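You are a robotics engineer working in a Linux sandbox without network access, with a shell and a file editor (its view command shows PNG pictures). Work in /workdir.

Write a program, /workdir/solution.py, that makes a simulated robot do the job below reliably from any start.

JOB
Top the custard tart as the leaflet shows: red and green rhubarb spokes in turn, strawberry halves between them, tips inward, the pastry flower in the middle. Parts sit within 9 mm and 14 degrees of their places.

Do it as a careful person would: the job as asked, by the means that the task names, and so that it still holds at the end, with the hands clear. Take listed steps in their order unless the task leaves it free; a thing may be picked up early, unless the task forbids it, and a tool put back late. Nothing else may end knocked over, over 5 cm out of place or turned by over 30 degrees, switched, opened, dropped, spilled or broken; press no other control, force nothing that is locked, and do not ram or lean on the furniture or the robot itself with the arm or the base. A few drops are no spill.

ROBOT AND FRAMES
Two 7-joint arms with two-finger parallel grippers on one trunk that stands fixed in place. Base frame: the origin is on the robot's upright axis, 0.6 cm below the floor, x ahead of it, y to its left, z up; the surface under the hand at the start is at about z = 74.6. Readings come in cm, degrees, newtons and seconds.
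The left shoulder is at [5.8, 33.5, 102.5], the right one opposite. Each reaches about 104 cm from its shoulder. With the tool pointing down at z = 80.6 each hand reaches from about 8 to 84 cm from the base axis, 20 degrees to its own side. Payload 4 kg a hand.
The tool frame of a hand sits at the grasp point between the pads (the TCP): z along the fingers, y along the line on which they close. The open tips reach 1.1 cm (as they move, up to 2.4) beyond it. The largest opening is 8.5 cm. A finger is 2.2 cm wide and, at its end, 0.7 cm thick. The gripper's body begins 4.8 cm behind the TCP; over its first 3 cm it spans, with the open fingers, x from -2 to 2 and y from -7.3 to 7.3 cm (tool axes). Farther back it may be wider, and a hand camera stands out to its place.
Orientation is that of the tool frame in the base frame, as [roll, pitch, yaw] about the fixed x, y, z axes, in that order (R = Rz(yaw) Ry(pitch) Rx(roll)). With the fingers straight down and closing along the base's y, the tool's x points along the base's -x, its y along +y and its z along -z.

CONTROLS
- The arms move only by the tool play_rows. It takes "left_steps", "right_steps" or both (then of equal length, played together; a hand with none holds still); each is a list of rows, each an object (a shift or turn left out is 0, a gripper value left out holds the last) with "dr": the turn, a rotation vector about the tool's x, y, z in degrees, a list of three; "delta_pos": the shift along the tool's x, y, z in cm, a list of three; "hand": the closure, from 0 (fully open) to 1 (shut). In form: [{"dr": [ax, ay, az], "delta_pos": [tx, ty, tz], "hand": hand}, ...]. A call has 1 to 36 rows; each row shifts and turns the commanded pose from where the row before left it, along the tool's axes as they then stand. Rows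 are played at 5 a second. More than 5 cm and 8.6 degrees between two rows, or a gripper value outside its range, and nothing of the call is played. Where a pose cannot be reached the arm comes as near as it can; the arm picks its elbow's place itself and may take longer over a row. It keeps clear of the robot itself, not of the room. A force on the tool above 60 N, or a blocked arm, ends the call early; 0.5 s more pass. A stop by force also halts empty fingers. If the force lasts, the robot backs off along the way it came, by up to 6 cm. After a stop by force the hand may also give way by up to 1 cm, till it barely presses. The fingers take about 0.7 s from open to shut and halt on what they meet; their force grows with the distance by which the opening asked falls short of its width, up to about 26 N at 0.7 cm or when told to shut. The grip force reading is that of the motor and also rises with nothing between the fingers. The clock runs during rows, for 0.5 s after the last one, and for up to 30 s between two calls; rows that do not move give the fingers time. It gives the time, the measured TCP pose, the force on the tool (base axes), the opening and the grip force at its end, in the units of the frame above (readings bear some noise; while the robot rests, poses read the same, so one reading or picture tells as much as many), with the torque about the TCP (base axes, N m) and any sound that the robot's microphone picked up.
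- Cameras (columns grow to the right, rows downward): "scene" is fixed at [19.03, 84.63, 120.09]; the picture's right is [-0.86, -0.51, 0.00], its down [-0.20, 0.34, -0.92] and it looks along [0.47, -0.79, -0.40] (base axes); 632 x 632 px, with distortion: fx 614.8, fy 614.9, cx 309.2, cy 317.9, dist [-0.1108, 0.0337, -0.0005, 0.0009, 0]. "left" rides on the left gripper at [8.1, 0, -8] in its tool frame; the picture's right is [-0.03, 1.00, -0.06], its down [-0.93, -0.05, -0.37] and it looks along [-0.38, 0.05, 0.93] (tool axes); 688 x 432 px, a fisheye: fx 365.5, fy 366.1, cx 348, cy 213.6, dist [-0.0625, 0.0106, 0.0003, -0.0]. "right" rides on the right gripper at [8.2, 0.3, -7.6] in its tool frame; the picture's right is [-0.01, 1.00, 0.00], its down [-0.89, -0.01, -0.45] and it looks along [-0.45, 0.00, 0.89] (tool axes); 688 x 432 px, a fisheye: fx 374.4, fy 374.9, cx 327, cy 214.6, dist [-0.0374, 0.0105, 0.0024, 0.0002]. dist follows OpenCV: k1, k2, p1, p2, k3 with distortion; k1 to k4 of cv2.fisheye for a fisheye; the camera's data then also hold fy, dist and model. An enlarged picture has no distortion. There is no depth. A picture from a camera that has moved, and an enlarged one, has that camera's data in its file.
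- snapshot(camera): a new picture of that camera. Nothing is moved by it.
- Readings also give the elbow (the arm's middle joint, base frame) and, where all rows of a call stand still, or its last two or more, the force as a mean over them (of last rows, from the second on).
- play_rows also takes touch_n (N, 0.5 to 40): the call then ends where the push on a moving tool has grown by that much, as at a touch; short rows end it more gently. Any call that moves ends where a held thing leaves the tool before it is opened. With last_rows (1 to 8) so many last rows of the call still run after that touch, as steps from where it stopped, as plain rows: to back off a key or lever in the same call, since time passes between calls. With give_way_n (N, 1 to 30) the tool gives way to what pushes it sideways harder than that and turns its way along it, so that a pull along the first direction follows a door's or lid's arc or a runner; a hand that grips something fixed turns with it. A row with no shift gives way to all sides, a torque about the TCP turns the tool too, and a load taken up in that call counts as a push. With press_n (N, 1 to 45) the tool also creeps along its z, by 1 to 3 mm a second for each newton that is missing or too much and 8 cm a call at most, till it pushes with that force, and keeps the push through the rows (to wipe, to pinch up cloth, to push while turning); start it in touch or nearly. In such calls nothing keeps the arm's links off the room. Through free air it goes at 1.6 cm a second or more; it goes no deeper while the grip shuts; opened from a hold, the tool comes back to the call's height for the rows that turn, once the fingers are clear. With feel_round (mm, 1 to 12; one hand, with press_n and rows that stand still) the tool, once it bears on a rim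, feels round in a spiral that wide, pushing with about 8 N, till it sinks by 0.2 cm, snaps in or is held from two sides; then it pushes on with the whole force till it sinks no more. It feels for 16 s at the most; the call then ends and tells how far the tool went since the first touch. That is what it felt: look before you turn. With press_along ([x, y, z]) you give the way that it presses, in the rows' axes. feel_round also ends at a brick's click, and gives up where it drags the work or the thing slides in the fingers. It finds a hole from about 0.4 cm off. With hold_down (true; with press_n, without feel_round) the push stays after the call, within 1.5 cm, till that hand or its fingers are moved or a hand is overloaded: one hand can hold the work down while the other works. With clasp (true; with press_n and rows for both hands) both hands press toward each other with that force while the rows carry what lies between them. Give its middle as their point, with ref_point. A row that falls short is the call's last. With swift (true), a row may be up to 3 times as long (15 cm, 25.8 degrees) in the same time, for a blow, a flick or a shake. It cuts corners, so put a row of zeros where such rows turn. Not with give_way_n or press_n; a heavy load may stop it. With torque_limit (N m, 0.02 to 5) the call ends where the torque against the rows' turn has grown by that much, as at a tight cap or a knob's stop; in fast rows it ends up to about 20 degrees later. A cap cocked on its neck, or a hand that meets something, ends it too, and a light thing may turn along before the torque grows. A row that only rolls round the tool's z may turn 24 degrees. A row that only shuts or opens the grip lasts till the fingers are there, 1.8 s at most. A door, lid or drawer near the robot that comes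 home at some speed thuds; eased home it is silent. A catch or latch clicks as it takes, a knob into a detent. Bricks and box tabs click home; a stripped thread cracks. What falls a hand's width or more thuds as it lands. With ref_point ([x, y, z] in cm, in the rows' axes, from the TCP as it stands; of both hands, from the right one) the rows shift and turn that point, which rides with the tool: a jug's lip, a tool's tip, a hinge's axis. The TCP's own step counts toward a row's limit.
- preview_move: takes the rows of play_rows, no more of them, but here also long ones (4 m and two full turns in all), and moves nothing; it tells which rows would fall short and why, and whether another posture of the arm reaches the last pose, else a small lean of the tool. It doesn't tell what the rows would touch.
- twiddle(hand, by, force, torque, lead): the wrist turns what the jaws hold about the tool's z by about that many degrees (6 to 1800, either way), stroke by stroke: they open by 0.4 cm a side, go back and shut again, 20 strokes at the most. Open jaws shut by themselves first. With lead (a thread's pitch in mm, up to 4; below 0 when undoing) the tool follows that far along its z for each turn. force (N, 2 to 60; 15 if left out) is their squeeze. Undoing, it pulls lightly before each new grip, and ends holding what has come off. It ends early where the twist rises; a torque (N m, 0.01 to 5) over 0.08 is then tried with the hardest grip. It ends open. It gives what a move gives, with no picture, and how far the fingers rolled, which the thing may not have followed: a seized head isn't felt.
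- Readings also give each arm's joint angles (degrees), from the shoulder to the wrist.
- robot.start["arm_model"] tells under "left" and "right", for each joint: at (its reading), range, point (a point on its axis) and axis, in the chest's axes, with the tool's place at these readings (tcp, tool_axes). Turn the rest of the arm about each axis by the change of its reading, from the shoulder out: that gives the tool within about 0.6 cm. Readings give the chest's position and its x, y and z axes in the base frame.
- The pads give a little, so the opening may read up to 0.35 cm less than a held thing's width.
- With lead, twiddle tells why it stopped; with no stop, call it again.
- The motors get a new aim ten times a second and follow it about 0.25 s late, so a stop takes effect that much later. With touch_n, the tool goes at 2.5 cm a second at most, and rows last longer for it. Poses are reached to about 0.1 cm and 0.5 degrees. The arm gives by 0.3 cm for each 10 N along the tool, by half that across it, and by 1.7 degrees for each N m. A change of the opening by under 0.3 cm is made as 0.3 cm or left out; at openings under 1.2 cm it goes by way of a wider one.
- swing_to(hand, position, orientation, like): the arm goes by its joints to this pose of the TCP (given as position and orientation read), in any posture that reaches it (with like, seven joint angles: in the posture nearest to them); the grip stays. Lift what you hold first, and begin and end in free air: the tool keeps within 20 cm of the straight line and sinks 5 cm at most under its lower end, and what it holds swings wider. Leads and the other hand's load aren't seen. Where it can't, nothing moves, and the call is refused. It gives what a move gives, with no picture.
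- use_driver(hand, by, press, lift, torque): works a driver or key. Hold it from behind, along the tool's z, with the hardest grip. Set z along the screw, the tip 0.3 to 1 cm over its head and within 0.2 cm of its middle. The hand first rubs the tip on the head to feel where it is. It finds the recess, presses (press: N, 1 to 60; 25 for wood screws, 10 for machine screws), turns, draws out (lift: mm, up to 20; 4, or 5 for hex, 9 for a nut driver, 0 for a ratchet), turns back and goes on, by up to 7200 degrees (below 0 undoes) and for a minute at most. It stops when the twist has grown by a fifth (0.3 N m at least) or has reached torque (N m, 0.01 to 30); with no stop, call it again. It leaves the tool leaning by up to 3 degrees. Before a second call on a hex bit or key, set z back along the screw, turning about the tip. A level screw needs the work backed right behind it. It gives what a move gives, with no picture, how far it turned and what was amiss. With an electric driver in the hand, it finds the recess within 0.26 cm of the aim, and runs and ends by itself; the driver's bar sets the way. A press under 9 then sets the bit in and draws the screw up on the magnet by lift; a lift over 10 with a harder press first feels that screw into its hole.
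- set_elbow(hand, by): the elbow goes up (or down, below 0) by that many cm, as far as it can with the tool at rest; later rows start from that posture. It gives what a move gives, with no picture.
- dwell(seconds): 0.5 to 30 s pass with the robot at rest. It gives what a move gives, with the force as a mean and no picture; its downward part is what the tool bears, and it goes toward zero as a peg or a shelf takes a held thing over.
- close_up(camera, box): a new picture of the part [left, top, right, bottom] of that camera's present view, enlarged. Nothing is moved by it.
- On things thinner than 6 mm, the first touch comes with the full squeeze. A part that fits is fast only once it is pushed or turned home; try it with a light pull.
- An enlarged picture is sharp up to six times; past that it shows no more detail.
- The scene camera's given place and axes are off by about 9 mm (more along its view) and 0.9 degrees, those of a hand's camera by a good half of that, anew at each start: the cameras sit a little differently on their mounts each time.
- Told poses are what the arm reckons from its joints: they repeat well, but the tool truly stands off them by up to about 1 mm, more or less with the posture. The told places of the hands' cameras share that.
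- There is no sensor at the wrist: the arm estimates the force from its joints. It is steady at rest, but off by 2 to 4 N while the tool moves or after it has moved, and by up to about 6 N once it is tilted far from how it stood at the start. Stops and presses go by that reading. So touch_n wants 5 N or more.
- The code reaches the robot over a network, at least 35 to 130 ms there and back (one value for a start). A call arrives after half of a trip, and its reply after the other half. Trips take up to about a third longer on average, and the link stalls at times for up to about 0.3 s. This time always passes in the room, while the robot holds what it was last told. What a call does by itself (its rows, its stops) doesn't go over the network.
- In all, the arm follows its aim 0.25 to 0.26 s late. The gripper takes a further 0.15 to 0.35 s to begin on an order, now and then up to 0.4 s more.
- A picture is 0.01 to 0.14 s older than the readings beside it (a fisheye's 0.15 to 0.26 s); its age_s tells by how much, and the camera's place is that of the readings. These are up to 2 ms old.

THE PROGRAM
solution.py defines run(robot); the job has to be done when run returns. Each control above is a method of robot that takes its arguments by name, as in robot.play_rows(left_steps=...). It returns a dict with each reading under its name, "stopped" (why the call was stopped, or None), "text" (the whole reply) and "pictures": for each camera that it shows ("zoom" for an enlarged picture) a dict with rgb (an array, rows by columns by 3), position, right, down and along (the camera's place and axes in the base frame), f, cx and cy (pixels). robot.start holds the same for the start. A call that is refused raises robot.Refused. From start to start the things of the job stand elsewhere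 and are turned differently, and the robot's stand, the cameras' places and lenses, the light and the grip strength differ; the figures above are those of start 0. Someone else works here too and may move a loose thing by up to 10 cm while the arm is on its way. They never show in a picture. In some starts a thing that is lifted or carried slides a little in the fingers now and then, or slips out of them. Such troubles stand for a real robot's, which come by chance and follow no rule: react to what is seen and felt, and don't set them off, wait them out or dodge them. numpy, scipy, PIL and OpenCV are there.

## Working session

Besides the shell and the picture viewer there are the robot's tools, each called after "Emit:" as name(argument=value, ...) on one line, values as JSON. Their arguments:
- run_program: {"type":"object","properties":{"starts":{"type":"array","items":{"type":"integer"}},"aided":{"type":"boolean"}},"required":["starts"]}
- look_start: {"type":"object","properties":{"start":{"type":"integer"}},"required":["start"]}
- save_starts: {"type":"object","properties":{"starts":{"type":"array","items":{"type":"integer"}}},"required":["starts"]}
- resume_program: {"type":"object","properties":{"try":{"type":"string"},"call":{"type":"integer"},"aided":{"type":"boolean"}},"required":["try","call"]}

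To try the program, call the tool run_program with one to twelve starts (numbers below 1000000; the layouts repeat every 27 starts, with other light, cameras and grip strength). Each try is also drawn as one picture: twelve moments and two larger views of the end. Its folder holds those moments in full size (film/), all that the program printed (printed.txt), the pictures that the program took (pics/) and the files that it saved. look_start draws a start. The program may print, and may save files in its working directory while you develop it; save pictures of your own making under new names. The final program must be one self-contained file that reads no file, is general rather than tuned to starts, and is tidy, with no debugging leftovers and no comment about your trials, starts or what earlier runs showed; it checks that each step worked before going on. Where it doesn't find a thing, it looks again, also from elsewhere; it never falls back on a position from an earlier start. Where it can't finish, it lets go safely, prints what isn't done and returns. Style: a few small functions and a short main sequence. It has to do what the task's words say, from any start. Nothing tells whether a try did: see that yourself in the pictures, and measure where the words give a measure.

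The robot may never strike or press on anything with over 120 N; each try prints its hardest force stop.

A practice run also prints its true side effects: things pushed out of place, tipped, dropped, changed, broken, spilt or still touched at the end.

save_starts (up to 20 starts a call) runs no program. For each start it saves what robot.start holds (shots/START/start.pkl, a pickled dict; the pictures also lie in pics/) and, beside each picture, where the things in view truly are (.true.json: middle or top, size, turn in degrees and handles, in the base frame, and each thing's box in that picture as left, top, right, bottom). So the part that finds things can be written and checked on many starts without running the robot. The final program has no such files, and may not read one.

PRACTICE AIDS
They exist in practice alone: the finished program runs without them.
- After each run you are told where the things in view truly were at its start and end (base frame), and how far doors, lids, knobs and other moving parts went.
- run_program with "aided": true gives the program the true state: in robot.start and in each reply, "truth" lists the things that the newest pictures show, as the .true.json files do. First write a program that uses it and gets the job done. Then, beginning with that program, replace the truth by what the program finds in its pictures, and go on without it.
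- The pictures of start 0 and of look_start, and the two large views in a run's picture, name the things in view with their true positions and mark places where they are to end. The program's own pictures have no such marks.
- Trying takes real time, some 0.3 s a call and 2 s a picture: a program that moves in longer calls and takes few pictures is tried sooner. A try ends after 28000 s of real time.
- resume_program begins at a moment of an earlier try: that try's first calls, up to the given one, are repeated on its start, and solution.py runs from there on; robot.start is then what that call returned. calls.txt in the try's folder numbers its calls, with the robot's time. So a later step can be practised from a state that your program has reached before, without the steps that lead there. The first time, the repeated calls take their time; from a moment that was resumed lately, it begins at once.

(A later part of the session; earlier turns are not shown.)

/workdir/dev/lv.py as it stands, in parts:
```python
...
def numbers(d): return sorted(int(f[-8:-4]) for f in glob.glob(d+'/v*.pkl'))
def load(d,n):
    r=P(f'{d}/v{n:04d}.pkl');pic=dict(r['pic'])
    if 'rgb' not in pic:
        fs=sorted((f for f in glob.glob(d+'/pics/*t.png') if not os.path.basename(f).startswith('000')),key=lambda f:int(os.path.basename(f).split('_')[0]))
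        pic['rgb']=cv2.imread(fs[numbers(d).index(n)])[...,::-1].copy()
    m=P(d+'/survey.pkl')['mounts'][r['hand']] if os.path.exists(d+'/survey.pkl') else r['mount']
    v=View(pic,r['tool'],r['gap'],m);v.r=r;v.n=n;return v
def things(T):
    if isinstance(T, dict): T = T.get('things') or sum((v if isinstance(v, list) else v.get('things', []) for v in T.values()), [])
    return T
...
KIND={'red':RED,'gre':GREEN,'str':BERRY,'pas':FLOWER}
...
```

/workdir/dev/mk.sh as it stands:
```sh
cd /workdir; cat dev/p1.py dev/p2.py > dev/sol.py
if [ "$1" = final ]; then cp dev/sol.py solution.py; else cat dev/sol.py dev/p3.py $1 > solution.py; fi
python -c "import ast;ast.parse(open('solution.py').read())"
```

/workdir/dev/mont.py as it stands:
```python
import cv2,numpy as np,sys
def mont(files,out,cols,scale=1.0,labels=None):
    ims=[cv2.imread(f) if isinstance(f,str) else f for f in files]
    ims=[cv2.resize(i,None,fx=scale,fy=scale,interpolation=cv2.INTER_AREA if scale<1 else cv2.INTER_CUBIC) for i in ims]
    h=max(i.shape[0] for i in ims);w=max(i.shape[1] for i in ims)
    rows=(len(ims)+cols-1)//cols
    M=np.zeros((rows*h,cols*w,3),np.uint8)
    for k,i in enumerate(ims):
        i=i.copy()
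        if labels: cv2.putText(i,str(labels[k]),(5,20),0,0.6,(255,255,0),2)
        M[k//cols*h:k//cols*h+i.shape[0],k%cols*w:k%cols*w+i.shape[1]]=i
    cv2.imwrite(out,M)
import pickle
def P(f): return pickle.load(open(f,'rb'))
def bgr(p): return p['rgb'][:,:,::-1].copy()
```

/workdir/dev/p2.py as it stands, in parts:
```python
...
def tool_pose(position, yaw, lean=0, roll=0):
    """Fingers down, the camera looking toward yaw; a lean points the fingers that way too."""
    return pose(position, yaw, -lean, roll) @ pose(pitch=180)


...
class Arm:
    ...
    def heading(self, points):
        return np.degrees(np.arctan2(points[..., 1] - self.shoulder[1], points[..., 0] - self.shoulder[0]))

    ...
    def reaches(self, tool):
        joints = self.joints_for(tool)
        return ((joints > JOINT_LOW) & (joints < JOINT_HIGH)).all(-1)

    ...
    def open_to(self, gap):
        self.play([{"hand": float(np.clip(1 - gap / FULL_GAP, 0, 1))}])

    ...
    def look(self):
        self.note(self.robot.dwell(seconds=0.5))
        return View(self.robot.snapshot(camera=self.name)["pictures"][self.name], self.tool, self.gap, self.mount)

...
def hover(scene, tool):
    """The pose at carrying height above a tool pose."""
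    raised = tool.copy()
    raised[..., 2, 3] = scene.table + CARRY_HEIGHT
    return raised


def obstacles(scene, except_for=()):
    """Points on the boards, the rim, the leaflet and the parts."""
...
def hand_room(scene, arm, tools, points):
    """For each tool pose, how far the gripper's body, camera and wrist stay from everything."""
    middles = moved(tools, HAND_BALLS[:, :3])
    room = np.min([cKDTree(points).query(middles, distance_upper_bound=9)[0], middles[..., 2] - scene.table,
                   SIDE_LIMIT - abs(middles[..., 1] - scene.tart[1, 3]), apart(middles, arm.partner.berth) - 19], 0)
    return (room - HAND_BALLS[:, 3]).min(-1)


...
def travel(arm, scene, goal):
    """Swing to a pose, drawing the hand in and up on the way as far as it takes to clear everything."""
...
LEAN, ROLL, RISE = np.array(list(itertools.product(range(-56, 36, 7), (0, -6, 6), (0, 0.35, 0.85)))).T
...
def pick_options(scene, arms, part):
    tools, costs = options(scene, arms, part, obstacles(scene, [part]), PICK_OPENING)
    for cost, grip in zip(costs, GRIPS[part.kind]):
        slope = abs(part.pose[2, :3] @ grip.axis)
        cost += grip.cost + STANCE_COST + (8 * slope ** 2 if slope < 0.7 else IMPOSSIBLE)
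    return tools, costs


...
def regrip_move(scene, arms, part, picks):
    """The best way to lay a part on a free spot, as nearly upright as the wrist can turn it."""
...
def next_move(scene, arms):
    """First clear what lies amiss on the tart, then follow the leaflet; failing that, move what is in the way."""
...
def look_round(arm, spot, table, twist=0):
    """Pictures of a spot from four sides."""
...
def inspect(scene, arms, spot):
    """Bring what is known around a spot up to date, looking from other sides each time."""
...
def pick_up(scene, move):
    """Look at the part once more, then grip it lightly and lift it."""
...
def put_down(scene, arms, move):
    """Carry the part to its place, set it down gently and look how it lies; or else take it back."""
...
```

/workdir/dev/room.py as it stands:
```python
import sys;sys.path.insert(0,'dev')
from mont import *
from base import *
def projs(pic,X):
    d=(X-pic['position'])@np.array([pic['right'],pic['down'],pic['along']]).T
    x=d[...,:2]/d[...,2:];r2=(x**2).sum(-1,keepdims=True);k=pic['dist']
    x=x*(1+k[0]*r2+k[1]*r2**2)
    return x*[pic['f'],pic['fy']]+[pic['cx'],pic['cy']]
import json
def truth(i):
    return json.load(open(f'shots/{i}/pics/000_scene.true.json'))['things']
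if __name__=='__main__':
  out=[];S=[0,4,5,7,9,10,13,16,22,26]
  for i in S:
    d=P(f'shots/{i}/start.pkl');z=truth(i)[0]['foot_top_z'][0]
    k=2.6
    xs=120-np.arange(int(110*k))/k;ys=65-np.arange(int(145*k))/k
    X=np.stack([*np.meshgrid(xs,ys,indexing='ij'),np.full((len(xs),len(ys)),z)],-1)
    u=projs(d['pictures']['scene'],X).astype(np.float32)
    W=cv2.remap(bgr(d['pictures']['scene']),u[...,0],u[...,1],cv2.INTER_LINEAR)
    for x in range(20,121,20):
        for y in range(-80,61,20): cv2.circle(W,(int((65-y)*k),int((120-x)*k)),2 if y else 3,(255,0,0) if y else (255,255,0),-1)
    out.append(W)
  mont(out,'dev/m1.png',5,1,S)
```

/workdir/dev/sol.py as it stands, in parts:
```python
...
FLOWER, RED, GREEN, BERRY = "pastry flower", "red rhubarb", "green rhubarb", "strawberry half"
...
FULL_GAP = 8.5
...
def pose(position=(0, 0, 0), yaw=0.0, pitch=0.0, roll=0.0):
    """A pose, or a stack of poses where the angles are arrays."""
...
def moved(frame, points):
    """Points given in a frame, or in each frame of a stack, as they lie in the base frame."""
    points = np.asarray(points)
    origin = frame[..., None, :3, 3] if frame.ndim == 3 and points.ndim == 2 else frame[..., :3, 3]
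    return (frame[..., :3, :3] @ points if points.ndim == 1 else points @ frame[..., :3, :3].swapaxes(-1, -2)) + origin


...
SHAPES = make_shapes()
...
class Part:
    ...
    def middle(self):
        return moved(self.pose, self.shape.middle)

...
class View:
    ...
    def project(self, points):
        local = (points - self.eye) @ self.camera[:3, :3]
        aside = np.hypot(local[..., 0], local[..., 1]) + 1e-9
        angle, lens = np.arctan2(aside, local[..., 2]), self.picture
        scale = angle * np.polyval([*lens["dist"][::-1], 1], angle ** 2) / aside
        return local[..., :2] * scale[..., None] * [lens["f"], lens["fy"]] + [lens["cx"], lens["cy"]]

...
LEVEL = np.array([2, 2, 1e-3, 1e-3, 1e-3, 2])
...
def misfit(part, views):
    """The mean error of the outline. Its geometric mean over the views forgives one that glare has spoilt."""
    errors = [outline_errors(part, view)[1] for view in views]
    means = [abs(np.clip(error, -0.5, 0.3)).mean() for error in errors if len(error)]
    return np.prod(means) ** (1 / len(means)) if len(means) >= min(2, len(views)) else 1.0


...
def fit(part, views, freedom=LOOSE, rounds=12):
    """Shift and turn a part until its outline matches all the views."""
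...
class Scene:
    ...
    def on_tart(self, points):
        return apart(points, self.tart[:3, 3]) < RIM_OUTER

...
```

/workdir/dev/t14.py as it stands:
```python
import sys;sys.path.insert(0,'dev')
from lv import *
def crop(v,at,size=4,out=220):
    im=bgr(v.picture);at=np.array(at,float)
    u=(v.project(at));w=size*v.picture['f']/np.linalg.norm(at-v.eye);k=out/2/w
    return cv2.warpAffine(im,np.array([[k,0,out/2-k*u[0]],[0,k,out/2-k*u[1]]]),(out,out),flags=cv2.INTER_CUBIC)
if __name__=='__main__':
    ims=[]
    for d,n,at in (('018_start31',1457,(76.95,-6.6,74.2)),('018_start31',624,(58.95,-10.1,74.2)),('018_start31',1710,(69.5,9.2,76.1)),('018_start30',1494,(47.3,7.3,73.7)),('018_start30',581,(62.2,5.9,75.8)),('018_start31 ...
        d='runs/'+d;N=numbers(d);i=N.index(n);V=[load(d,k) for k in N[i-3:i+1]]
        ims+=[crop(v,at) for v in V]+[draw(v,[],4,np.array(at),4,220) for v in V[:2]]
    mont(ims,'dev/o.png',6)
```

View /workdir/dev/o.png

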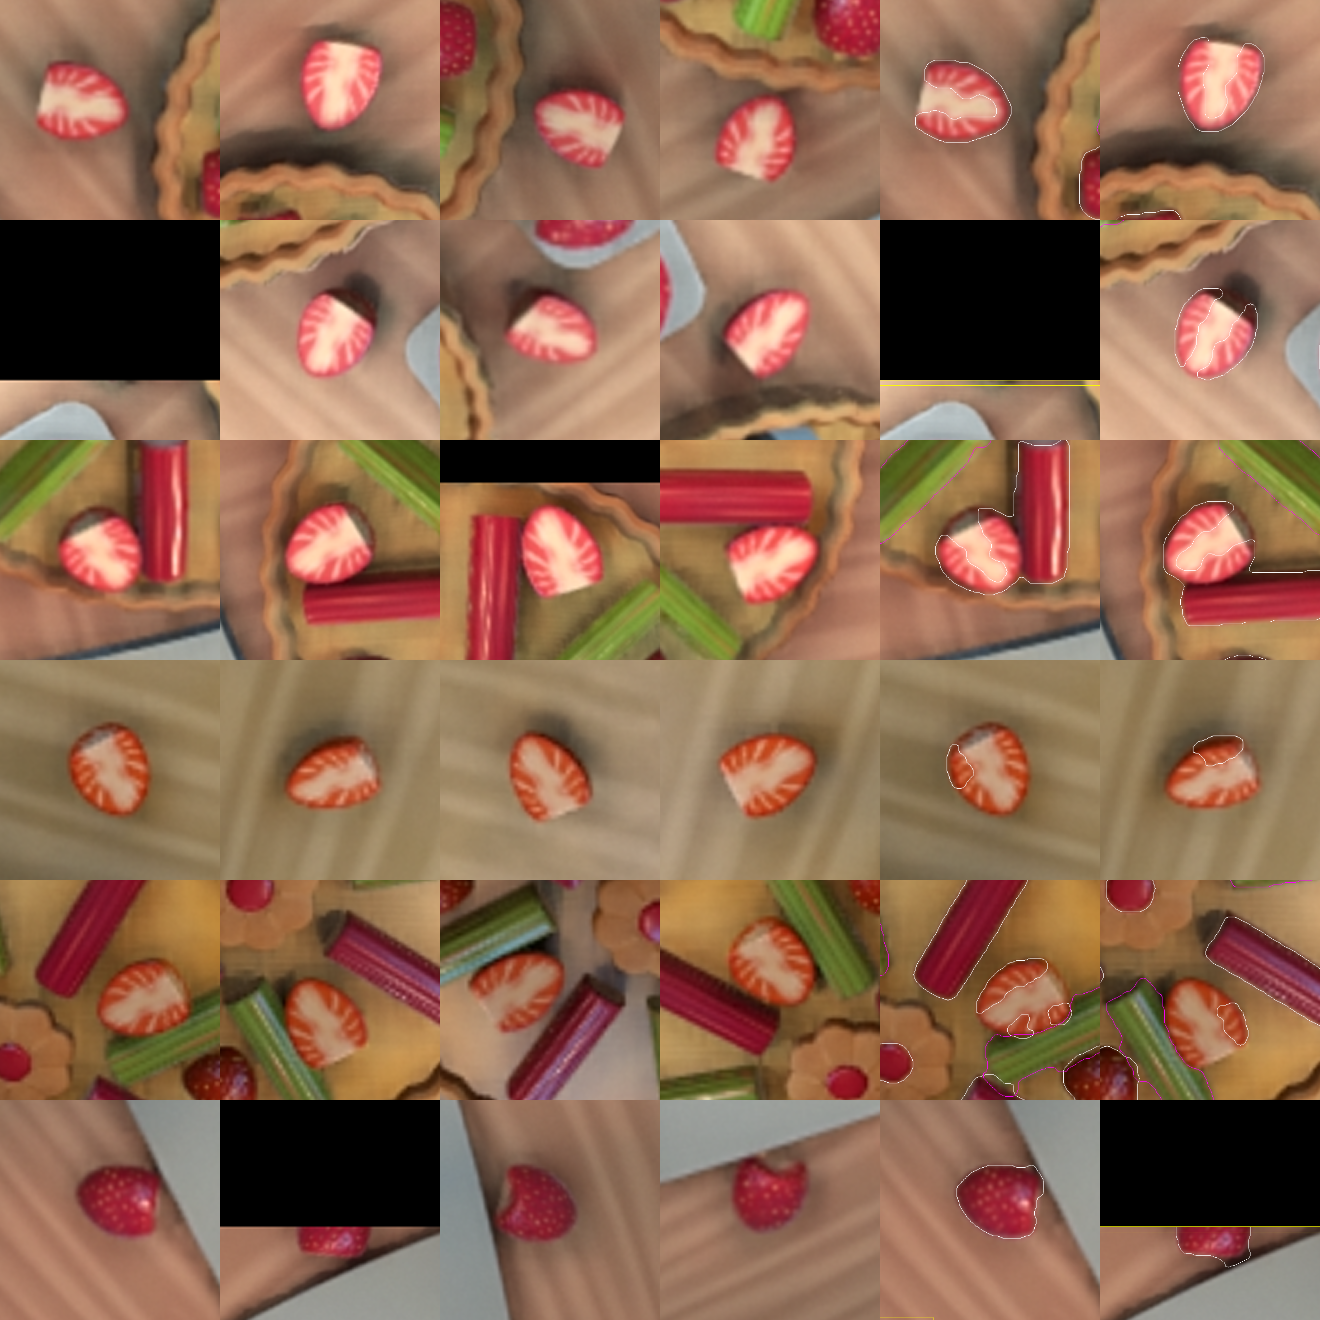

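```bash
cd /workdir; export OMP_NUM_THREADS=1
cat > dev/t15.py <<'E'
import sys;sys.path.insert(0,'dev')
from t14 import *
d='runs/018_start31'
print([(t['name'][:3],t['tilt'],t['size']) for t in things(json.load(open(d+'/end.json'))) if t['tilt']>3])
ims=[]
for n,at,yaw,z in ((338,(49.3,23.1,74.2),94,73.37),(1710,(71.5,5.7,76.2),40,75.37)):
    N=numbers(d);i=N.index(n);V=[load(d,k) for k in N[i-3:i+1]]
    ims+=[crop(v,at) for v in V]
    sh=SHAPES[GREEN];o=[]
    for roll in (0,97,-97,123,-123,150,-150,180):
        turn=pose(roll=roll)@pose(-sh.middle);rest=pose([0,0,-moved(turn,sh.body)[:,2].min()])@turn
        p=fit(Part(GREEN,pose([*at[:2],z],yaw)@rest),V,LEVEL);o.append((roll,round(misfit(p,V),3)))
    print(o)
mont(ims,'dev/o.png',4)
from room import truth
import collections
C=collections.Counter()
for s in range(27):
    T=truth(s);z=T[0]['foot_top_z'][0]
    print(s,[(t['name'][0],t['tilt'],round(t['foot_top_z'][0]-z,1)) for t in T[1:] if t['name'][:3] in KIND and (t['tilt']>3 or t['foot_top_z'][0]-z<.5)],end='; ')
E
python dev/t15.py | sed "s/'//g"
```

```text
[(gre, 123, [5.8, 1.8, 1.4]), (str, 168, [3.2, 2.8, 1.5])]
[(0, np.float64(0.097)), (97, np.float64(0.127)), (-97, np.float64(0.15)), (123, np.float64(0.066)), (-123, np.float64(0.137)), (150, np.float64(0.097)), (-150, np.float64(0.1)), (180, np.float64(0.115))]
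[(0, np.float64(0.096)), (97, np.float64(0.113)), (-97, np.float64(0.099)), (123, np.float64(0.135)), (-123, np.float64(0.067)), (150, np.float64(0.12)), (-150, np.float64(0.101)), (180, np.float64(0.145))]
0 [(r, 0, 0.0)]; 1 [(s, 0, 0.0)]; 2 [(r, 0, 0.0), (g, 28, -0.1), (r, 10, -0.1), (s, 0, 0.0)]; 3 [(r, 13, 0.0), (s, 20, -0.1)]; 4 [(g, 97, -0.1), (r, 12, 0.0), (s, 0, 0.0), (s, 0, 0.0)]; 5 [(g, 0, 0.0), (g, 0, 0.0), (s, 0, 0.0)]; 6 [(r, 9, 0.0), (g, 0, 0.0)]; 7 [(s, 0, 0.0)]; 8 [(r, 10, 0.0), (r, 38, 0.0)]; 9 [(s, 0, 0.0)]; 10 [(r, 0, 0.0), (g, 0, 0.0), (r, 12, 0.0)]; 11 [(s, 0, 0.0)]; 12 [(g, 0, 0.0), (r, 0, 0.0), (s, 0, 0.0), (s, 0, 0.0)]; 13 [(r, 0, 0.0), (g, 0, 0.0), (s, 0, 0.0)]; 14 [(g, 0, 0.0), (s, 0, 0.0)]; 15 [(r, 0, 0.0), (s, 22, -0.2)]; 16 [(g, 29, 0.0), (r, 14, 0.0), (s, 0, 0.0), (s, 0, 0.0)]; 17 []; 18 [(r, 0, 0.0), (s, 31, -0.2)]; 19 [(r, 0, 0.0), (r, 0, 0.0)]; 20 [(s, 0, 0.0)]; 21 [(r, 8, 0.0), (s, 0, 0.0)]; 22 [(r, 35, -0.1), (r, 14, 0.0), (s, 0, 0.0)]; 23 [(g, 0, 0.0), (g, 9, 0.0), (s, 34, -0.4)]; 24 [(s, 0, 0.0)]; 25 [(s, 0, 0.0)]; 26 [(r, 35, 0.0), (r, 0, 0.0), (s, 24, -0.3)]; 
```

View /workdir/dev/o.png

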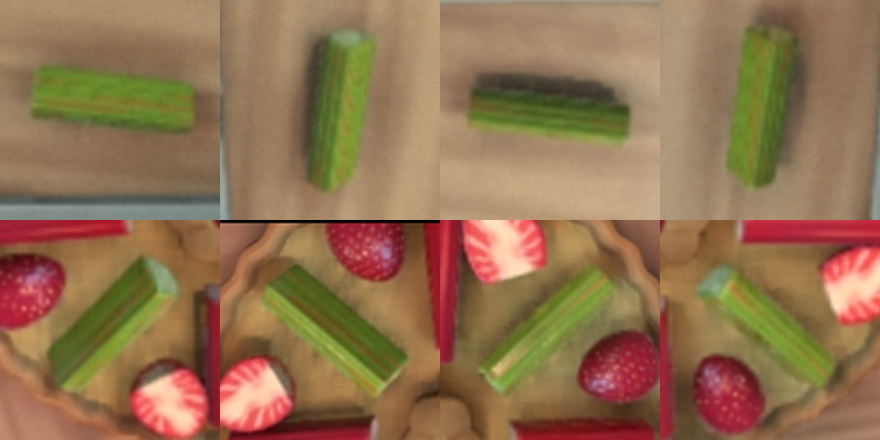

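```bash
cd /workdir; cat > dev/x2.py <<'E'
def top_tart(scene,arms):
    rng=np.random.default_rng(int(scene.tart[0,3]*1000));mid=scene.tart[:3,3];out=[]
    def drop(arm,spot,kind):
        for _ in range(200):
            t=hover(scene,tool_pose(spot,rng.uniform(0,360),rng.choice([-56,-45,30]),rng.uniform(-20,20)))
            t[:2,3]-=t[:2,2]*2
            if arm.reaches(t) and hand_room(scene,arm,t[None],obstacles(scene)).min()>2: break
        else: t=hover(scene,tool_pose(spot,arm.heading(spot)+180))
        travel(arm,scene,t);arm.open_to(arm.gap+2);arm.open_to(FULL_GAP)
        a=arms[len(out)%2] if abs(spot[1])<12 else arms[int(spot[1]<0)];a.open_to(FULL_GAP)
        V=look_round(a,spot,scene.table,rng.uniform(-20,20));out.append((kind,spot,[v.n for v in V]));pickle.dump(out,open('drops.pkl','wb'))
    spots=[mid+[*(rng.uniform(5,9)*np.array([np.cos(a),np.sin(a)])),0] for a in (0,1.6,3.1,4.7)]+[mid+[-19,-8,0],mid+[-19,6,0],mid+[-6,20,0],mid+[-6,-20,0]]
    for _ in range(24):
        move=next_move(scene,arms)
        if not move or not spots: break
        if move.part.kind!=BERRY:
            if not (pick_up(scene,move) and put_down(scene,arms,move)): scene.failures.append(move.pick);inspect(scene,arms,move.arm.tool[:2,3])
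        elif pick_up(scene,move): drop(move.arm,spots.pop(0),BERRY)
    for p,s in zip([p for p in scene.parts if p.kind==RED][:2]+[p for p in scene.parts if p.kind==GREEN][:1]+[p for p in scene.parts if p.kind==FLOWER],([2,28,0],[-20,18,0],[2,-26,0],[-20,-20,0])):
        m=regrip_move(scene,arms,p,pick_options(scene,arms,p))
        if m.cost<100 and pick_up(scene,m): drop(m.arm,mid+np.array(s)*[1,1 if s[1]*m.arm.side>0 else -1.2,1],p.kind)
    arm=arms[0];arm.open_to(FULL_GAP)
    for k,p in enumerate([p for p in scene.parts if p.kind in(RED,GREEN) and scene.on_tart(p.middle) and p.middle[0]<mid[0]-2][:2]):
        u=(p.middle-mid)*[1,1,0];u/=np.linalg.norm(u);end=p.middle-2.9*u
        t=tool_pose(end+[0,0,7]-u*3,math.degrees(math.atan2(u[1],u[0])),20)
        if arm.reaches(t) and hand_room(scene,arm,t[None],obstacles(scene)).min()>1 and travel(arm,scene,t):
            x,y=arm.look().project(end);cv2.imwrite(f'end{k}.png',arm.robot.close_up(camera='left',box=[int(x-50),int(y-50),int(x+50),int(y+50)])['pictures']['zoom']['rgb'][...,::-1])
E
sh dev/mk.sh dev/x2.py; python -c "
import json
T=json.load(open('runs/018_start31/end.json'));T=T if isinstance(T,list) else T.get('things') or list(T.values())[0]
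print([t for t in T if t['tilt']>3], T[0])"
```

```text
[{'name': 'green rhubarb stick', 'centre': [71.5, 5.7, 76.3], 'size': [5.8, 1.8, 1.4], 'yaw': 40.0, 'tilt': 123, 'foot_top_z': [75.2, 77.4]}, {'name': 'strawberry half', 'centre': [77.7, -7.3, 74.1], 'size': [3.2, 2.8, 1.5], 'yaw': 135.0, 'tilt': 168, 'foot_top_z': [73.0, 75.3]}] {'name': 'custard tart', 'centre': [66.7, 1.5, 74.8], 'size': [22.8, 22.8, 2.7], 'yaw': -76.0, 'tilt': 0, 'foot_top_z': [73.5, 76.2]}
```

Emit:
run_program(starts=[44,47,34,38,52,27], aided=true)

```text
start 44: the program ran to its end; ended at 1606 s after 806 calls; force stops 0; side effects: tart berry2 broken; tart berry4 broken; tart berry5 broken; picture: runs/019_start44/film.png
truly, at the start (base frame, cm): custard tart middle [69.5, 3.0, 75.6], turned -104.0 degrees; red rhubarb stick middle [72.8, 26.3, 75.8], turned 59.0 degrees; green rhubarb stick middle [54.1, 26.6, 75.8], turned 85.0 degrees; red rhubarb stick middle [62.4, 36.2, 75.8], turned 153.0 degrees; green rhubarb stick middle [60.0, 29.2, 75.8], turned 3.0 degrees; red rhubarb stick middle [65.5, 23.3, 75.8], turned 164.0 degrees; green rhubarb stick middle [67.9, 37.2, 75.8], turned -69.0 degrees; red rhubarb stick middle [69.9, 40.6, 75.8], turned -90.0 degrees; green rhubarb stick middle [54.5, 34.9, 75.8], turned -126.0 degrees; strawberry half middle [62.1, -13.5, 75.8], turned -119.0 degrees; strawberry half middle [56.4, -14.9, 75.8], turned -163.0 degrees; strawberry half middle [56.9, -21.6, 75.8], turned 108.0 degrees; strawberry half middle [64.9, -18.2, 75.8], turned 14.0 degrees; strawberry half middle [58.1, -25.6, 75.8], turned 45.0 degrees; strawberry half middle [66.4, -29.0, 75.8], turned -131.0 degrees; strawberry half middle [74.8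, -13.6, 75.8], turned 74.0 degrees
truly, at the end (base frame, cm): custard tart middle [69.5, 3.0, 75.6], turned -104.0 degrees; red rhubarb stick middle [43.9, 19.2, 75.1], turned 8.0 degrees; green rhubarb stick middle [73.7, 7.7, 77.0], turned -132.0 degrees; red rhubarb stick middle [70.2, -3.4, 77.0], turned 98.0 degrees; green rhubarb stick middle [65.2, -2.0, 77.0], turned 49.0 degrees; red rhubarb stick middle [74.9, 34.5, 75.8], turned 25.0 degrees; green rhubarb stick middle [74.4, -1.3, 77.0], turned -40.0 degrees; red rhubarb stick middle [75.6, 3.5, 77.0], turned 5.0 degrees; green rhubarb stick middle [68.9, 34.4, 75.8], turned 69.0 degrees; strawberry half middle [49.4, 14.5, 74.9], turned 19.0 degrees; strawberry half middle [63.5, 22.2, 75.7], turned -136.0 degrees; strawberry half middle [60.6, 6.0, 77.0], turned 71.0 degrees; strawberry half middle [73.5, 10.3, 76.9], turned 31.0 degrees; strawberry half middle [58.1, -25.6, 75.8], turned 45.0 degrees; strawberry half middle [46.5, -4.6, 75.0], turned 92.0 degrees; strawberry half middle [66.5, -4.8, 77.0], turned 154.0 degrees
The tart is topped.

start 47: the program ran to its end; ended at 1477 s after 761 calls; force stops 0; side effects: none; picture: runs/019_start47/film.png
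truly, at the start (base frame, cm): custard tart middle [67.7, 3.8, 75.6], turned -73.0 degrees; red rhubarb stick middle [55.2, 36.6, 75.7], turned -160.0 degrees; green rhubarb stick middle [77.8, 35.8, 75.7], turned 77.0 degrees; red rhubarb stick middle [66.7, 32.9, 75.7], turned 132.0 degrees; green rhubarb stick middle [63.8, 21.3, 75.7], turned 57.0 degrees; red rhubarb stick middle [76.2, 25.1, 75.7], turned -84.0 degrees; green rhubarb stick middle [69.3, 24.3, 75.7], turned 127.0 degrees; red rhubarb stick middle [55.8, 24.3, 75.7], turned 25.0 degrees; green rhubarb stick middle [60.0, 30.5, 75.7], turned -106.0 degrees; strawberry half middle [82.9, -8.2, 75.0], turned -83.0 degrees; strawberry half middle [70.4, -21.9, 75.8], turned 36.0 degrees; strawberry half middle [66.8, -14.4, 75.8], turned -35.0 degrees; strawberry half middle [59.7, -17.1, 75.8], turned -118.0 degrees; strawberry half middle [74.5, -14.4, 75.8], turned 58.0 degrees; strawberry half middle [65.3, -25.2, 75.8], turned 108.0 degrees; strawberry half middle [71.6, -28.2, 75.8], turned -112.0 degrees
truly, at the end (base frame, cm): custard tart middle [67.7, 3.8, 75.6], turned -73.0 degrees; red rhubarb stick middle [67.9, 10.5, 76.9], turned 88.0 degrees; green rhubarb stick middle [72.2, -0.9, 76.9], turned -46.0 degrees; red rhubarb stick middle [61.3, 3.3, 76.9], turned 1.0 degrees; green rhubarb stick middle [70.9, 30.7, 75.9], turned -9.0 degrees; red rhubarb stick middle [68.3, -2.7, 76.9], turned -90.0 degrees; green rhubarb stick middle [72.1, 8.7, 76.9], turned -130.0 degrees; red rhubarb stick middle [74.1, 3.6, 76.9], turned 180.0 degrees; green rhubarb stick middle [63.1, -0.7, 76.9], turned -135.0 degrees; strawberry half middle [83.3, -8.5, 75.0], turned -77.0 degrees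; strawberry half middle [60.4, 5.9, 76.9], turned 108.0 degrees; strawberry half middle [51.7, -6.7, 75.0], turned -42.0 degrees; strawberry half middle [43.0, 11.4, 74.9], turned -136.0 degrees; strawberry half middle [75.1, 7.1, 76.9], turned 101.0 degrees; strawberry half middle [65.6, 11.6, 76.9], turned -146.0 degrees; strawberry half middle [58.1, 30.3, 75.8], turned 94.0 degrees
The tart is topped.

start 34: the program ran to its end; ended at 1434 s after 754 calls; force stops 0; side effects: none; picture: runs/019_start34/film.png
truly, at the start (base frame, cm): custard tart middle [69.3, -5.6, 76.0], turned -179.0 degrees; red rhubarb stick middle [63.8, 16.0, 76.1], turned -42.0 degrees; green rhubarb stick middle [58.4, 15.9, 76.1], turned -99.0 degrees; red rhubarb stick middle [77.8, 17.4, 76.1], turned 75.0 degrees; green rhubarb stick middle [61.6, 29.8, 76.1], turned -2.0 degrees; red rhubarb stick middle [71.5, 26.0, 76.1], turned -166.0 degrees; green rhubarb stick middle [70.4, 14.7, 76.1], turned 134.0 degrees; red rhubarb stick middle [81.3, 25.3, 76.1], turned -110.0 degrees; green rhubarb stick middle [59.2, 23.6, 76.1], turned 171.0 degrees; strawberry half middle [59.4, -21.5, 75.4], turned 18.0 degrees; strawberry half middle [57.6, -36.2, 76.2], turned -28.0 degrees; strawberry half middle [58.1, -42.5, 76.2], turned -164.0 degrees; strawberry half middle [67.5, -23.1, 76.2], turned -52.0 degrees; strawberry half middle [70.7, -33.3, 76.2], turned -140.0 degrees; strawberry half middle [69.9, -39.9, 76.2], turned -12.0 degrees; strawberry half middle [74.1, -23.2, 76.2], turned 49.0 degrees
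truly, at the end (base frame, cm): custard tart middle [69.3, -5.6, 76.0], turned -179.0 degrees; red rhubarb stick middle [68.4, 18.5, 76.1], turned -59.0 degrees; green rhubarb stick middle [74.0, -1.2, 77.3], turned -138.0 degrees; red rhubarb stick middle [69.5, -12.2, 77.3], turned 93.0 degrees; green rhubarb stick middle [65.7, 31.9, 75.3], turned 137.0 degrees; red rhubarb stick middle [62.7, -5.2, 77.3], turned -178.0 degrees; green rhubarb stick middle [73.6, -10.2, 77.3], turned 131.0 degrees; red rhubarb stick middle [75.5, -5.5, 77.3], turned -178.0 degrees; green rhubarb stick middle [64.7, -10.9, 77.3], turned -142.0 degrees; strawberry half middle [59.4, -21.5, 75.4], turned 18.0 degrees; strawberry half middle [51.2, 7.3, 75.4], turned 155.0 degrees; strawberry half middle [45.5, -11.4, 75.4], turned -168.0 degrees; strawberry half middle [65.3, -13.9, 77.3], turned 137.0 degrees; strawberry half middle [62.7, -7.9, 77.3], turned -74.0 degrees; strawberry half middle [75.9, -9.0, 77.3], turned -150.0 degrees; strawberry half middle [73.0, 1.6, 77.3], turned -131.0 degrees
The tart is topped.

start 38: the program ran to its end; ended at 1366 s after 726 calls; force stops 0; side effects: tart berry2 broken; tart berry4 broken; tart berry5 broken; tart berry6 broken; tart berry7 broken; picture: runs/019_start38/film.png
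truly, at the start (base frame, cm): custard tart middle [62.9, 5.1, 74.5], turned -87.0 degrees; red rhubarb stick middle [61.4, 22.4, 74.7], turned 7.0 degrees; green rhubarb stick middle [64.3, 33.1, 74.7], turned -72.0 degrees; red rhubarb stick middle [54.4, 27.0, 74.7], turned -65.0 degrees; green rhubarb stick middle [62.7, 26.4, 74.7], turned 170.0 degrees; red rhubarb stick middle [67.8, 35.7, 74.7], turned -74.0 degrees; green rhubarb stick middle [72.5, 28.6, 74.7], turned 24.0 degrees; red rhubarb stick middle [72.6, 21.7, 74.7], turned -50.0 degrees; green rhubarb stick middle [75.0, 35.6, 74.7], turned 73.0 degrees; strawberry half middle [57.0, -14.5, 74.7], turned -119.0 degrees; strawberry half middle [54.6, -19.3, 74.7], turned -39.0 degrees; strawberry half middle [59.4, -20.0, 74.7], turned 159.0 degrees; strawberry half middle [81.6, -23.1, 73.9], turned -66.0 degrees; strawberry half middle [67.2, -20.5, 74.7], turned -141.0 degrees; strawberry half middle [62.8, -12.0, 74.7], turned 40.0 degrees; strawberry half middle [71.4, -13.4, 74.7], turned -30.0 degrees
truly, at the end (base frame, cm): custard tart middle [62.9, 5.1, 74.5], turned -87.0 degrees; red rhubarb stick middle [62.2, 11.4, 75.9], turned -84.0 degrees; green rhubarb stick middle [67.6, 0.8, 75.9], turned -42.0 degrees; red rhubarb stick middle [56.4, 4.7, 75.9], turned -177.0 degrees; green rhubarb stick middle [58.6, 0.2, 75.9], turned -131.0 degrees; red rhubarb stick middle [44.4, 24.3, 73.9], turned -52.0 degrees; green rhubarb stick middle [67.1, 9.7, 75.9], turned -131.0 degrees; red rhubarb stick middle [64.2, 36.8, 74.8], turned 118.0 degrees; green rhubarb stick middle [58.1, 9.2, 75.9], turned -42.0 degrees; strawberry half middle [64.6, 12.1, 75.9], turned 148.0 degrees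; strawberry half middle [70.9, 1.2, 75.8], turned 34.0 degrees; strawberry half middle [59.2, -19.9, 74.7], turned 158.0 degrees; strawberry half middle [81.6, -23.1, 73.9], turned -66.0 degrees; strawberry half middle [67.2, -20.4, 74.7], turned -141.0 degrees; strawberry half middle [62.8, -12.1, 74.7], turned 41.0 degrees; strawberry half middle [71.4, -13.4, 74.7], turned -30.0 degrees
The tart is topped.

start 52: the program ran to its end; ended at 1266 s after 694 calls; force stops 0; side effects: tart berry0 broken; tart berry1 broken; tart berry4 broken; tart berry5 broken; picture: runs/019_start52/film.png
truly, at the start (base frame, cm): custard tart middle [65.0, 0.3, 76.1], turned -104.0 degrees; red rhubarb stick middle [56.6, 24.3, 76.3], turned 86.0 degrees; green rhubarb stick middle [53.2, 27.0, 76.3], turned 82.0 degrees; red rhubarb stick middle [61.6, 29.0, 76.3], turned 16.0 degrees; green rhubarb stick middle [54.6, 19.4, 76.3], turned -20.0 degrees; red rhubarb stick middle [68.5, 24.4, 76.3], turned 149.0 degrees; green rhubarb stick middle [62.8, 17.1, 76.3], turned -124.0 degrees; red rhubarb stick middle [76.6, 29.3, 76.3], turned -167.0 degrees; green rhubarb stick middle [71.2, 16.4, 76.3], turned 129.0 degrees; strawberry half middle [61.0, -17.0, 76.3], turned 152.0 degrees; strawberry half middle [54.2, -19.9, 75.5], turned 30.0 degrees; strawberry half middle [82.5, -20.2, 76.3], turned 83.0 degrees; strawberry half middle [69.6, -22.3, 76.3], turned -33.0 degrees; strawberry half middle [63.5, -21.2, 76.3], turned 144.0 degrees; strawberry half middle [65.5, -30.5, 76.3], turned 19.0 degrees; strawberry half middle [77.1, -21.1, 76.3], turned 14.0 degrees
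truly, at the end (base frame, cm): custard tart middle [65.0, 0.3, 76.1], turned -104.0 degrees; red rhubarb stick middle [48.6, 20.0, 75.5], turned 122.0 degrees; green rhubarb stick middle [69.5, -3.8, 77.5], turned 138.0 degrees; red rhubarb stick middle [68.7, 38.0, 75.6], turned -166.0 degrees; green rhubarb stick middle [60.8, -4.6, 77.5], turned 50.0 degrees; red rhubarb stick middle [71.2, 1.0, 77.5], turned 8.0 degrees; green rhubarb stick middle [70.5, 31.7, 76.4], turned -90.0 degrees; red rhubarb stick middle [64.4, 6.7, 77.5], turned 95.0 degrees; green rhubarb stick middle [69.1, 5.1, 77.5], turned -130.0 degrees; strawberry half middle [60.9, -17.0, 76.3], turned 146.0 degrees; strawberry half middle [54.3, -19.9, 75.5], turned 30.0 degrees; strawberry half middle [83.5, -19.9, 76.0], turned 74.0 degrees; strawberry half middle [72.6, -5.9, 78.2], turned -122.0 degrees; strawberry half middle [63.3, -21.2, 76.3], turned 145.0 degrees; strawberry half middle [65.5, -30.5, 76.3], turned 19.0 degrees; strawberry half middle [77.1, -21.0, 76.3], turned 16.0 degrees
The tart is topped.

start 27: the program ran to its end; ended at 222 s after 91 calls; force stops 0; side effects: none; picture: runs/019_start27/film.png
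truly, at the start (base frame, cm): custard tart middle [65.7, 4.0, 75.9], turned -106.0 degrees; red rhubarb stick middle [57.2, 40.3, 76.1], turned 119.0 degrees; green rhubarb stick middle [64.6, 35.7, 76.1], turned -53.0 degrees; red rhubarb stick middle [76.4, 27.8, 76.1], turned -175.0 degrees; green rhubarb stick middle [53.2, 23.4, 76.1], turned -51.0 degrees; red rhubarb stick middle [65.3, 21.9, 76.1], turned 10.0 degrees; green rhubarb stick middle [66.4, 25.6, 76.1], turned 177.0 degrees; red rhubarb stick middle [78.7, 40.7, 75.3], turned 176.0 degrees; green rhubarb stick middle [76.9, 20.4, 76.1], turned -72.0 degrees; strawberry half middle [51.2, -20.5, 76.2], turned 134.0 degrees; strawberry half middle [54.8, -22.0, 76.2], turned 123.0 degrees; strawberry half middle [69.9, -20.1, 76.2], turned 177.0 degrees; strawberry half middle [68.3, -14.7, 76.2], turned -177.0 degrees; strawberry half middle [65.0, -18.2, 76.2], turned 68.0 degrees; strawberry half middle [61.1, -29.5, 76.2], turned -20.0 degrees; strawberry half middle [74.4, -19.0, 76.2], turned -70.0 degrees
truly, at the end (base frame, cm): custard tart middle [65.7, 4.0, 75.9], turned -106.0 degrees; red rhubarb stick middle [57.2, 40.3, 76.1], turned 119.0 degrees; green rhubarb stick middle [64.6, 35.7, 76.1], turned -53.0 degrees; red rhubarb stick middle [76.4, 27.8, 76.1], turned -175.0 degrees; green rhubarb stick middle [53.2, 23.4, 76.1], turned -51.0 degrees; red rhubarb stick middle [65.3, 21.9, 76.1], turned 10.0 degrees; green rhubarb stick middle [66.4, 25.6, 76.1], turned 177.0 degrees; red rhubarb stick middle [78.7, 40.7, 75.3], turned 176.0 degrees; green rhubarb stick middle [76.9, 20.4, 76.1], turned -72.0 degrees; strawberry half middle [51.2, -20.5, 76.2], turned 134.0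 degrees; strawberry half middle [54.8, -22.0, 76.2], turned 123.0 degrees; strawberry half middle [69.9, -20.1, 76.2], turned 177.0 degrees; strawberry half middle [68.3, -14.7, 76.2], turned -177.0 degrees; strawberry half middle [65.0, -18.2, 76.2], turned 68.0 degrees; strawberry half middle [61.1, -29.5, 76.2], turned -20.0 degrees; strawberry half middle [74.4, -19.0, 76.2], turned -70.0 degrees
Not done, because the right arm met something on its way. Not in place: 1 x pastry flower, 4 x red rhubarb, 4 x green rhubarb, 8 x strawberry half
```

```bash
cd /workdir; tail -n +30 runs/019_start27/log.txt | grep -v '  part' | cut -c1-200; for s in 44 38 52 47; do echo == $s; grep 'squeeze.* [234]\.[268] gap' runs/019_start$s/log.txt | sed 's/.*squeeze//;s/gap.* F [0-9.]*//' | cut -c1-140|head -11; done
```

```text
[139s #62] MOVE right pas c0.0 w4.6 part [ 71.92 -25.96  75.38] y-7 t0 pick [ 71.92 -25.96  77.69] y-29 t0 drop [65.69  3.91 78.9 ] y-20 t0 1.4s
[179s #66]  confirm 1 pas shift [-0.01  0.03] y1 mis 0.006 
[185s #68]  lower None err [ 0.04 -0.02  0.05] gap 5.38 F 0.0
[195s #77]  squeeze True 4.6 gap 4.25 F 1.9 4.55>4.56/1.0 4.22>4.25/1.9
[200s #81]  rim 1 [66.87  5.28] [1.19 1.37] q0.18
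[217s #89] NOTE swing_to stopped (right hand): the held thing left the tool
[222s #90] END open 17 max [ 19.12 160.12] fail 0 real 281
== 44
 True 4.6  4.55>4.56/1.2 4.22>4.08/3.3
 True 2.8  2.60>2.64/0.9 2.27>2.48/9.4
 True 2.8  2.65>2.68/0.3 2.60>2.59/1.0 2.27>2.40/11.7
 True 2.8  2.65>2.68/1.2 2.10>2.11/1.6 1.77>1.99/10.6
 True 2.8  2.65>2.68/1.2 2.32>2.48/5.7
 True 2.8  2.65>2.68/1.4 2.32>2.35/21.9
 True 2.8  2.65>2.64/0.4 2.55>2.59/0.3 2.10>2.16/1.2 1.77>2.04/11.5
 True 2.8  2.70>2.68/0.3 2.60>2.64/0.9 2.27>2.48/5.0
 True 2.8  2.70>2.71/0.3 2.60>2.68/1.0 2.27>2.48/9.5
== 38
 True 4.6  4.65>4.65/0.7 4.32>4.27/2.1
 True 2.8  2.70>2.69/0.6 2.37>2.17/29.5
 False 2.8  2.65>2.62/1.5
 True 2.8  2.60>2.62/1.6 2.27>2.48/6.3
 True 2.8  2.65>2.62/0.7 2.32>2.48/6.2
 True 2.8  2.65>2.62/1.3 2.32>2.24/31.4
 False 2.8  2.65>2.69/0.9
 True 2.8  2.60>2.62/1.1 2.35>2.34/0.4 2.02>2.24/5.8
 False 2.8 
== 52
 True 4.6  4.55>4.56/0.5 4.40>4.47/0.4 4.07>3.97/3.2
 True 2.8  2.65>2.69/0.7 2.32>2.48/7.8
 True 2.8  2.70>2.69/1.0 2.37>2.48/14.5
 True 2.8  2.55>2.60/0.7 2.22>1.85/22.2
 True 2.8  2.65>2.69/0.5 2.32>1.99/21.3
 True 2.8  2.60>2.65/1.6 2.27>1.99/26.9
 True 2.8  2.60>2.60/0.8 2.27>2.35/3.2
 True 2.8  2.45>2.48/0.7 2.12>1.76/22.5
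 True 2.8  2.45>2.44/0.3 2.35>2.35/0.3 2.30>2.29/0.3 2.20>2.25/0.8 1.87>1.81/5.0
== 47
 True 4.6  4.65>4.64/0.6 4.32>4.41/1.4
 True 2.8  2.70>2.69/0.3 2.65>2.73/0.5 2.32>2.57/8.1
 True 2.8  2.65>2.65/0.3 2.55>2.61/1.7 2.22>2.46/9.0
 True 2.8  2.60>2.61/0.6 2.27>2.50/9.0
 True 2.8  2.50>2.57/1.5 2.17>2.46/9.7
 True 2.8  2.55>2.61/1.1 2.22>2.46/9.2
 True 2.8  2.60>2.65/0.6 2.27>2.50/8.2
 True 2.8  2.60>2.65/0.8 2.27>2.50/8.8
 False 3.2  2.75>2.73/0.7 2.42>2.46/0.5
 False 4.6  4.70>4.72/1.2 4.65>4.68/0.6 4.32>4.37/0.3 5.00>5.07/0.3 4.30>4.29/0.3 4.15>4.17/0.3 3.95>4.02/0.3 3.90>3.86/0.3
```

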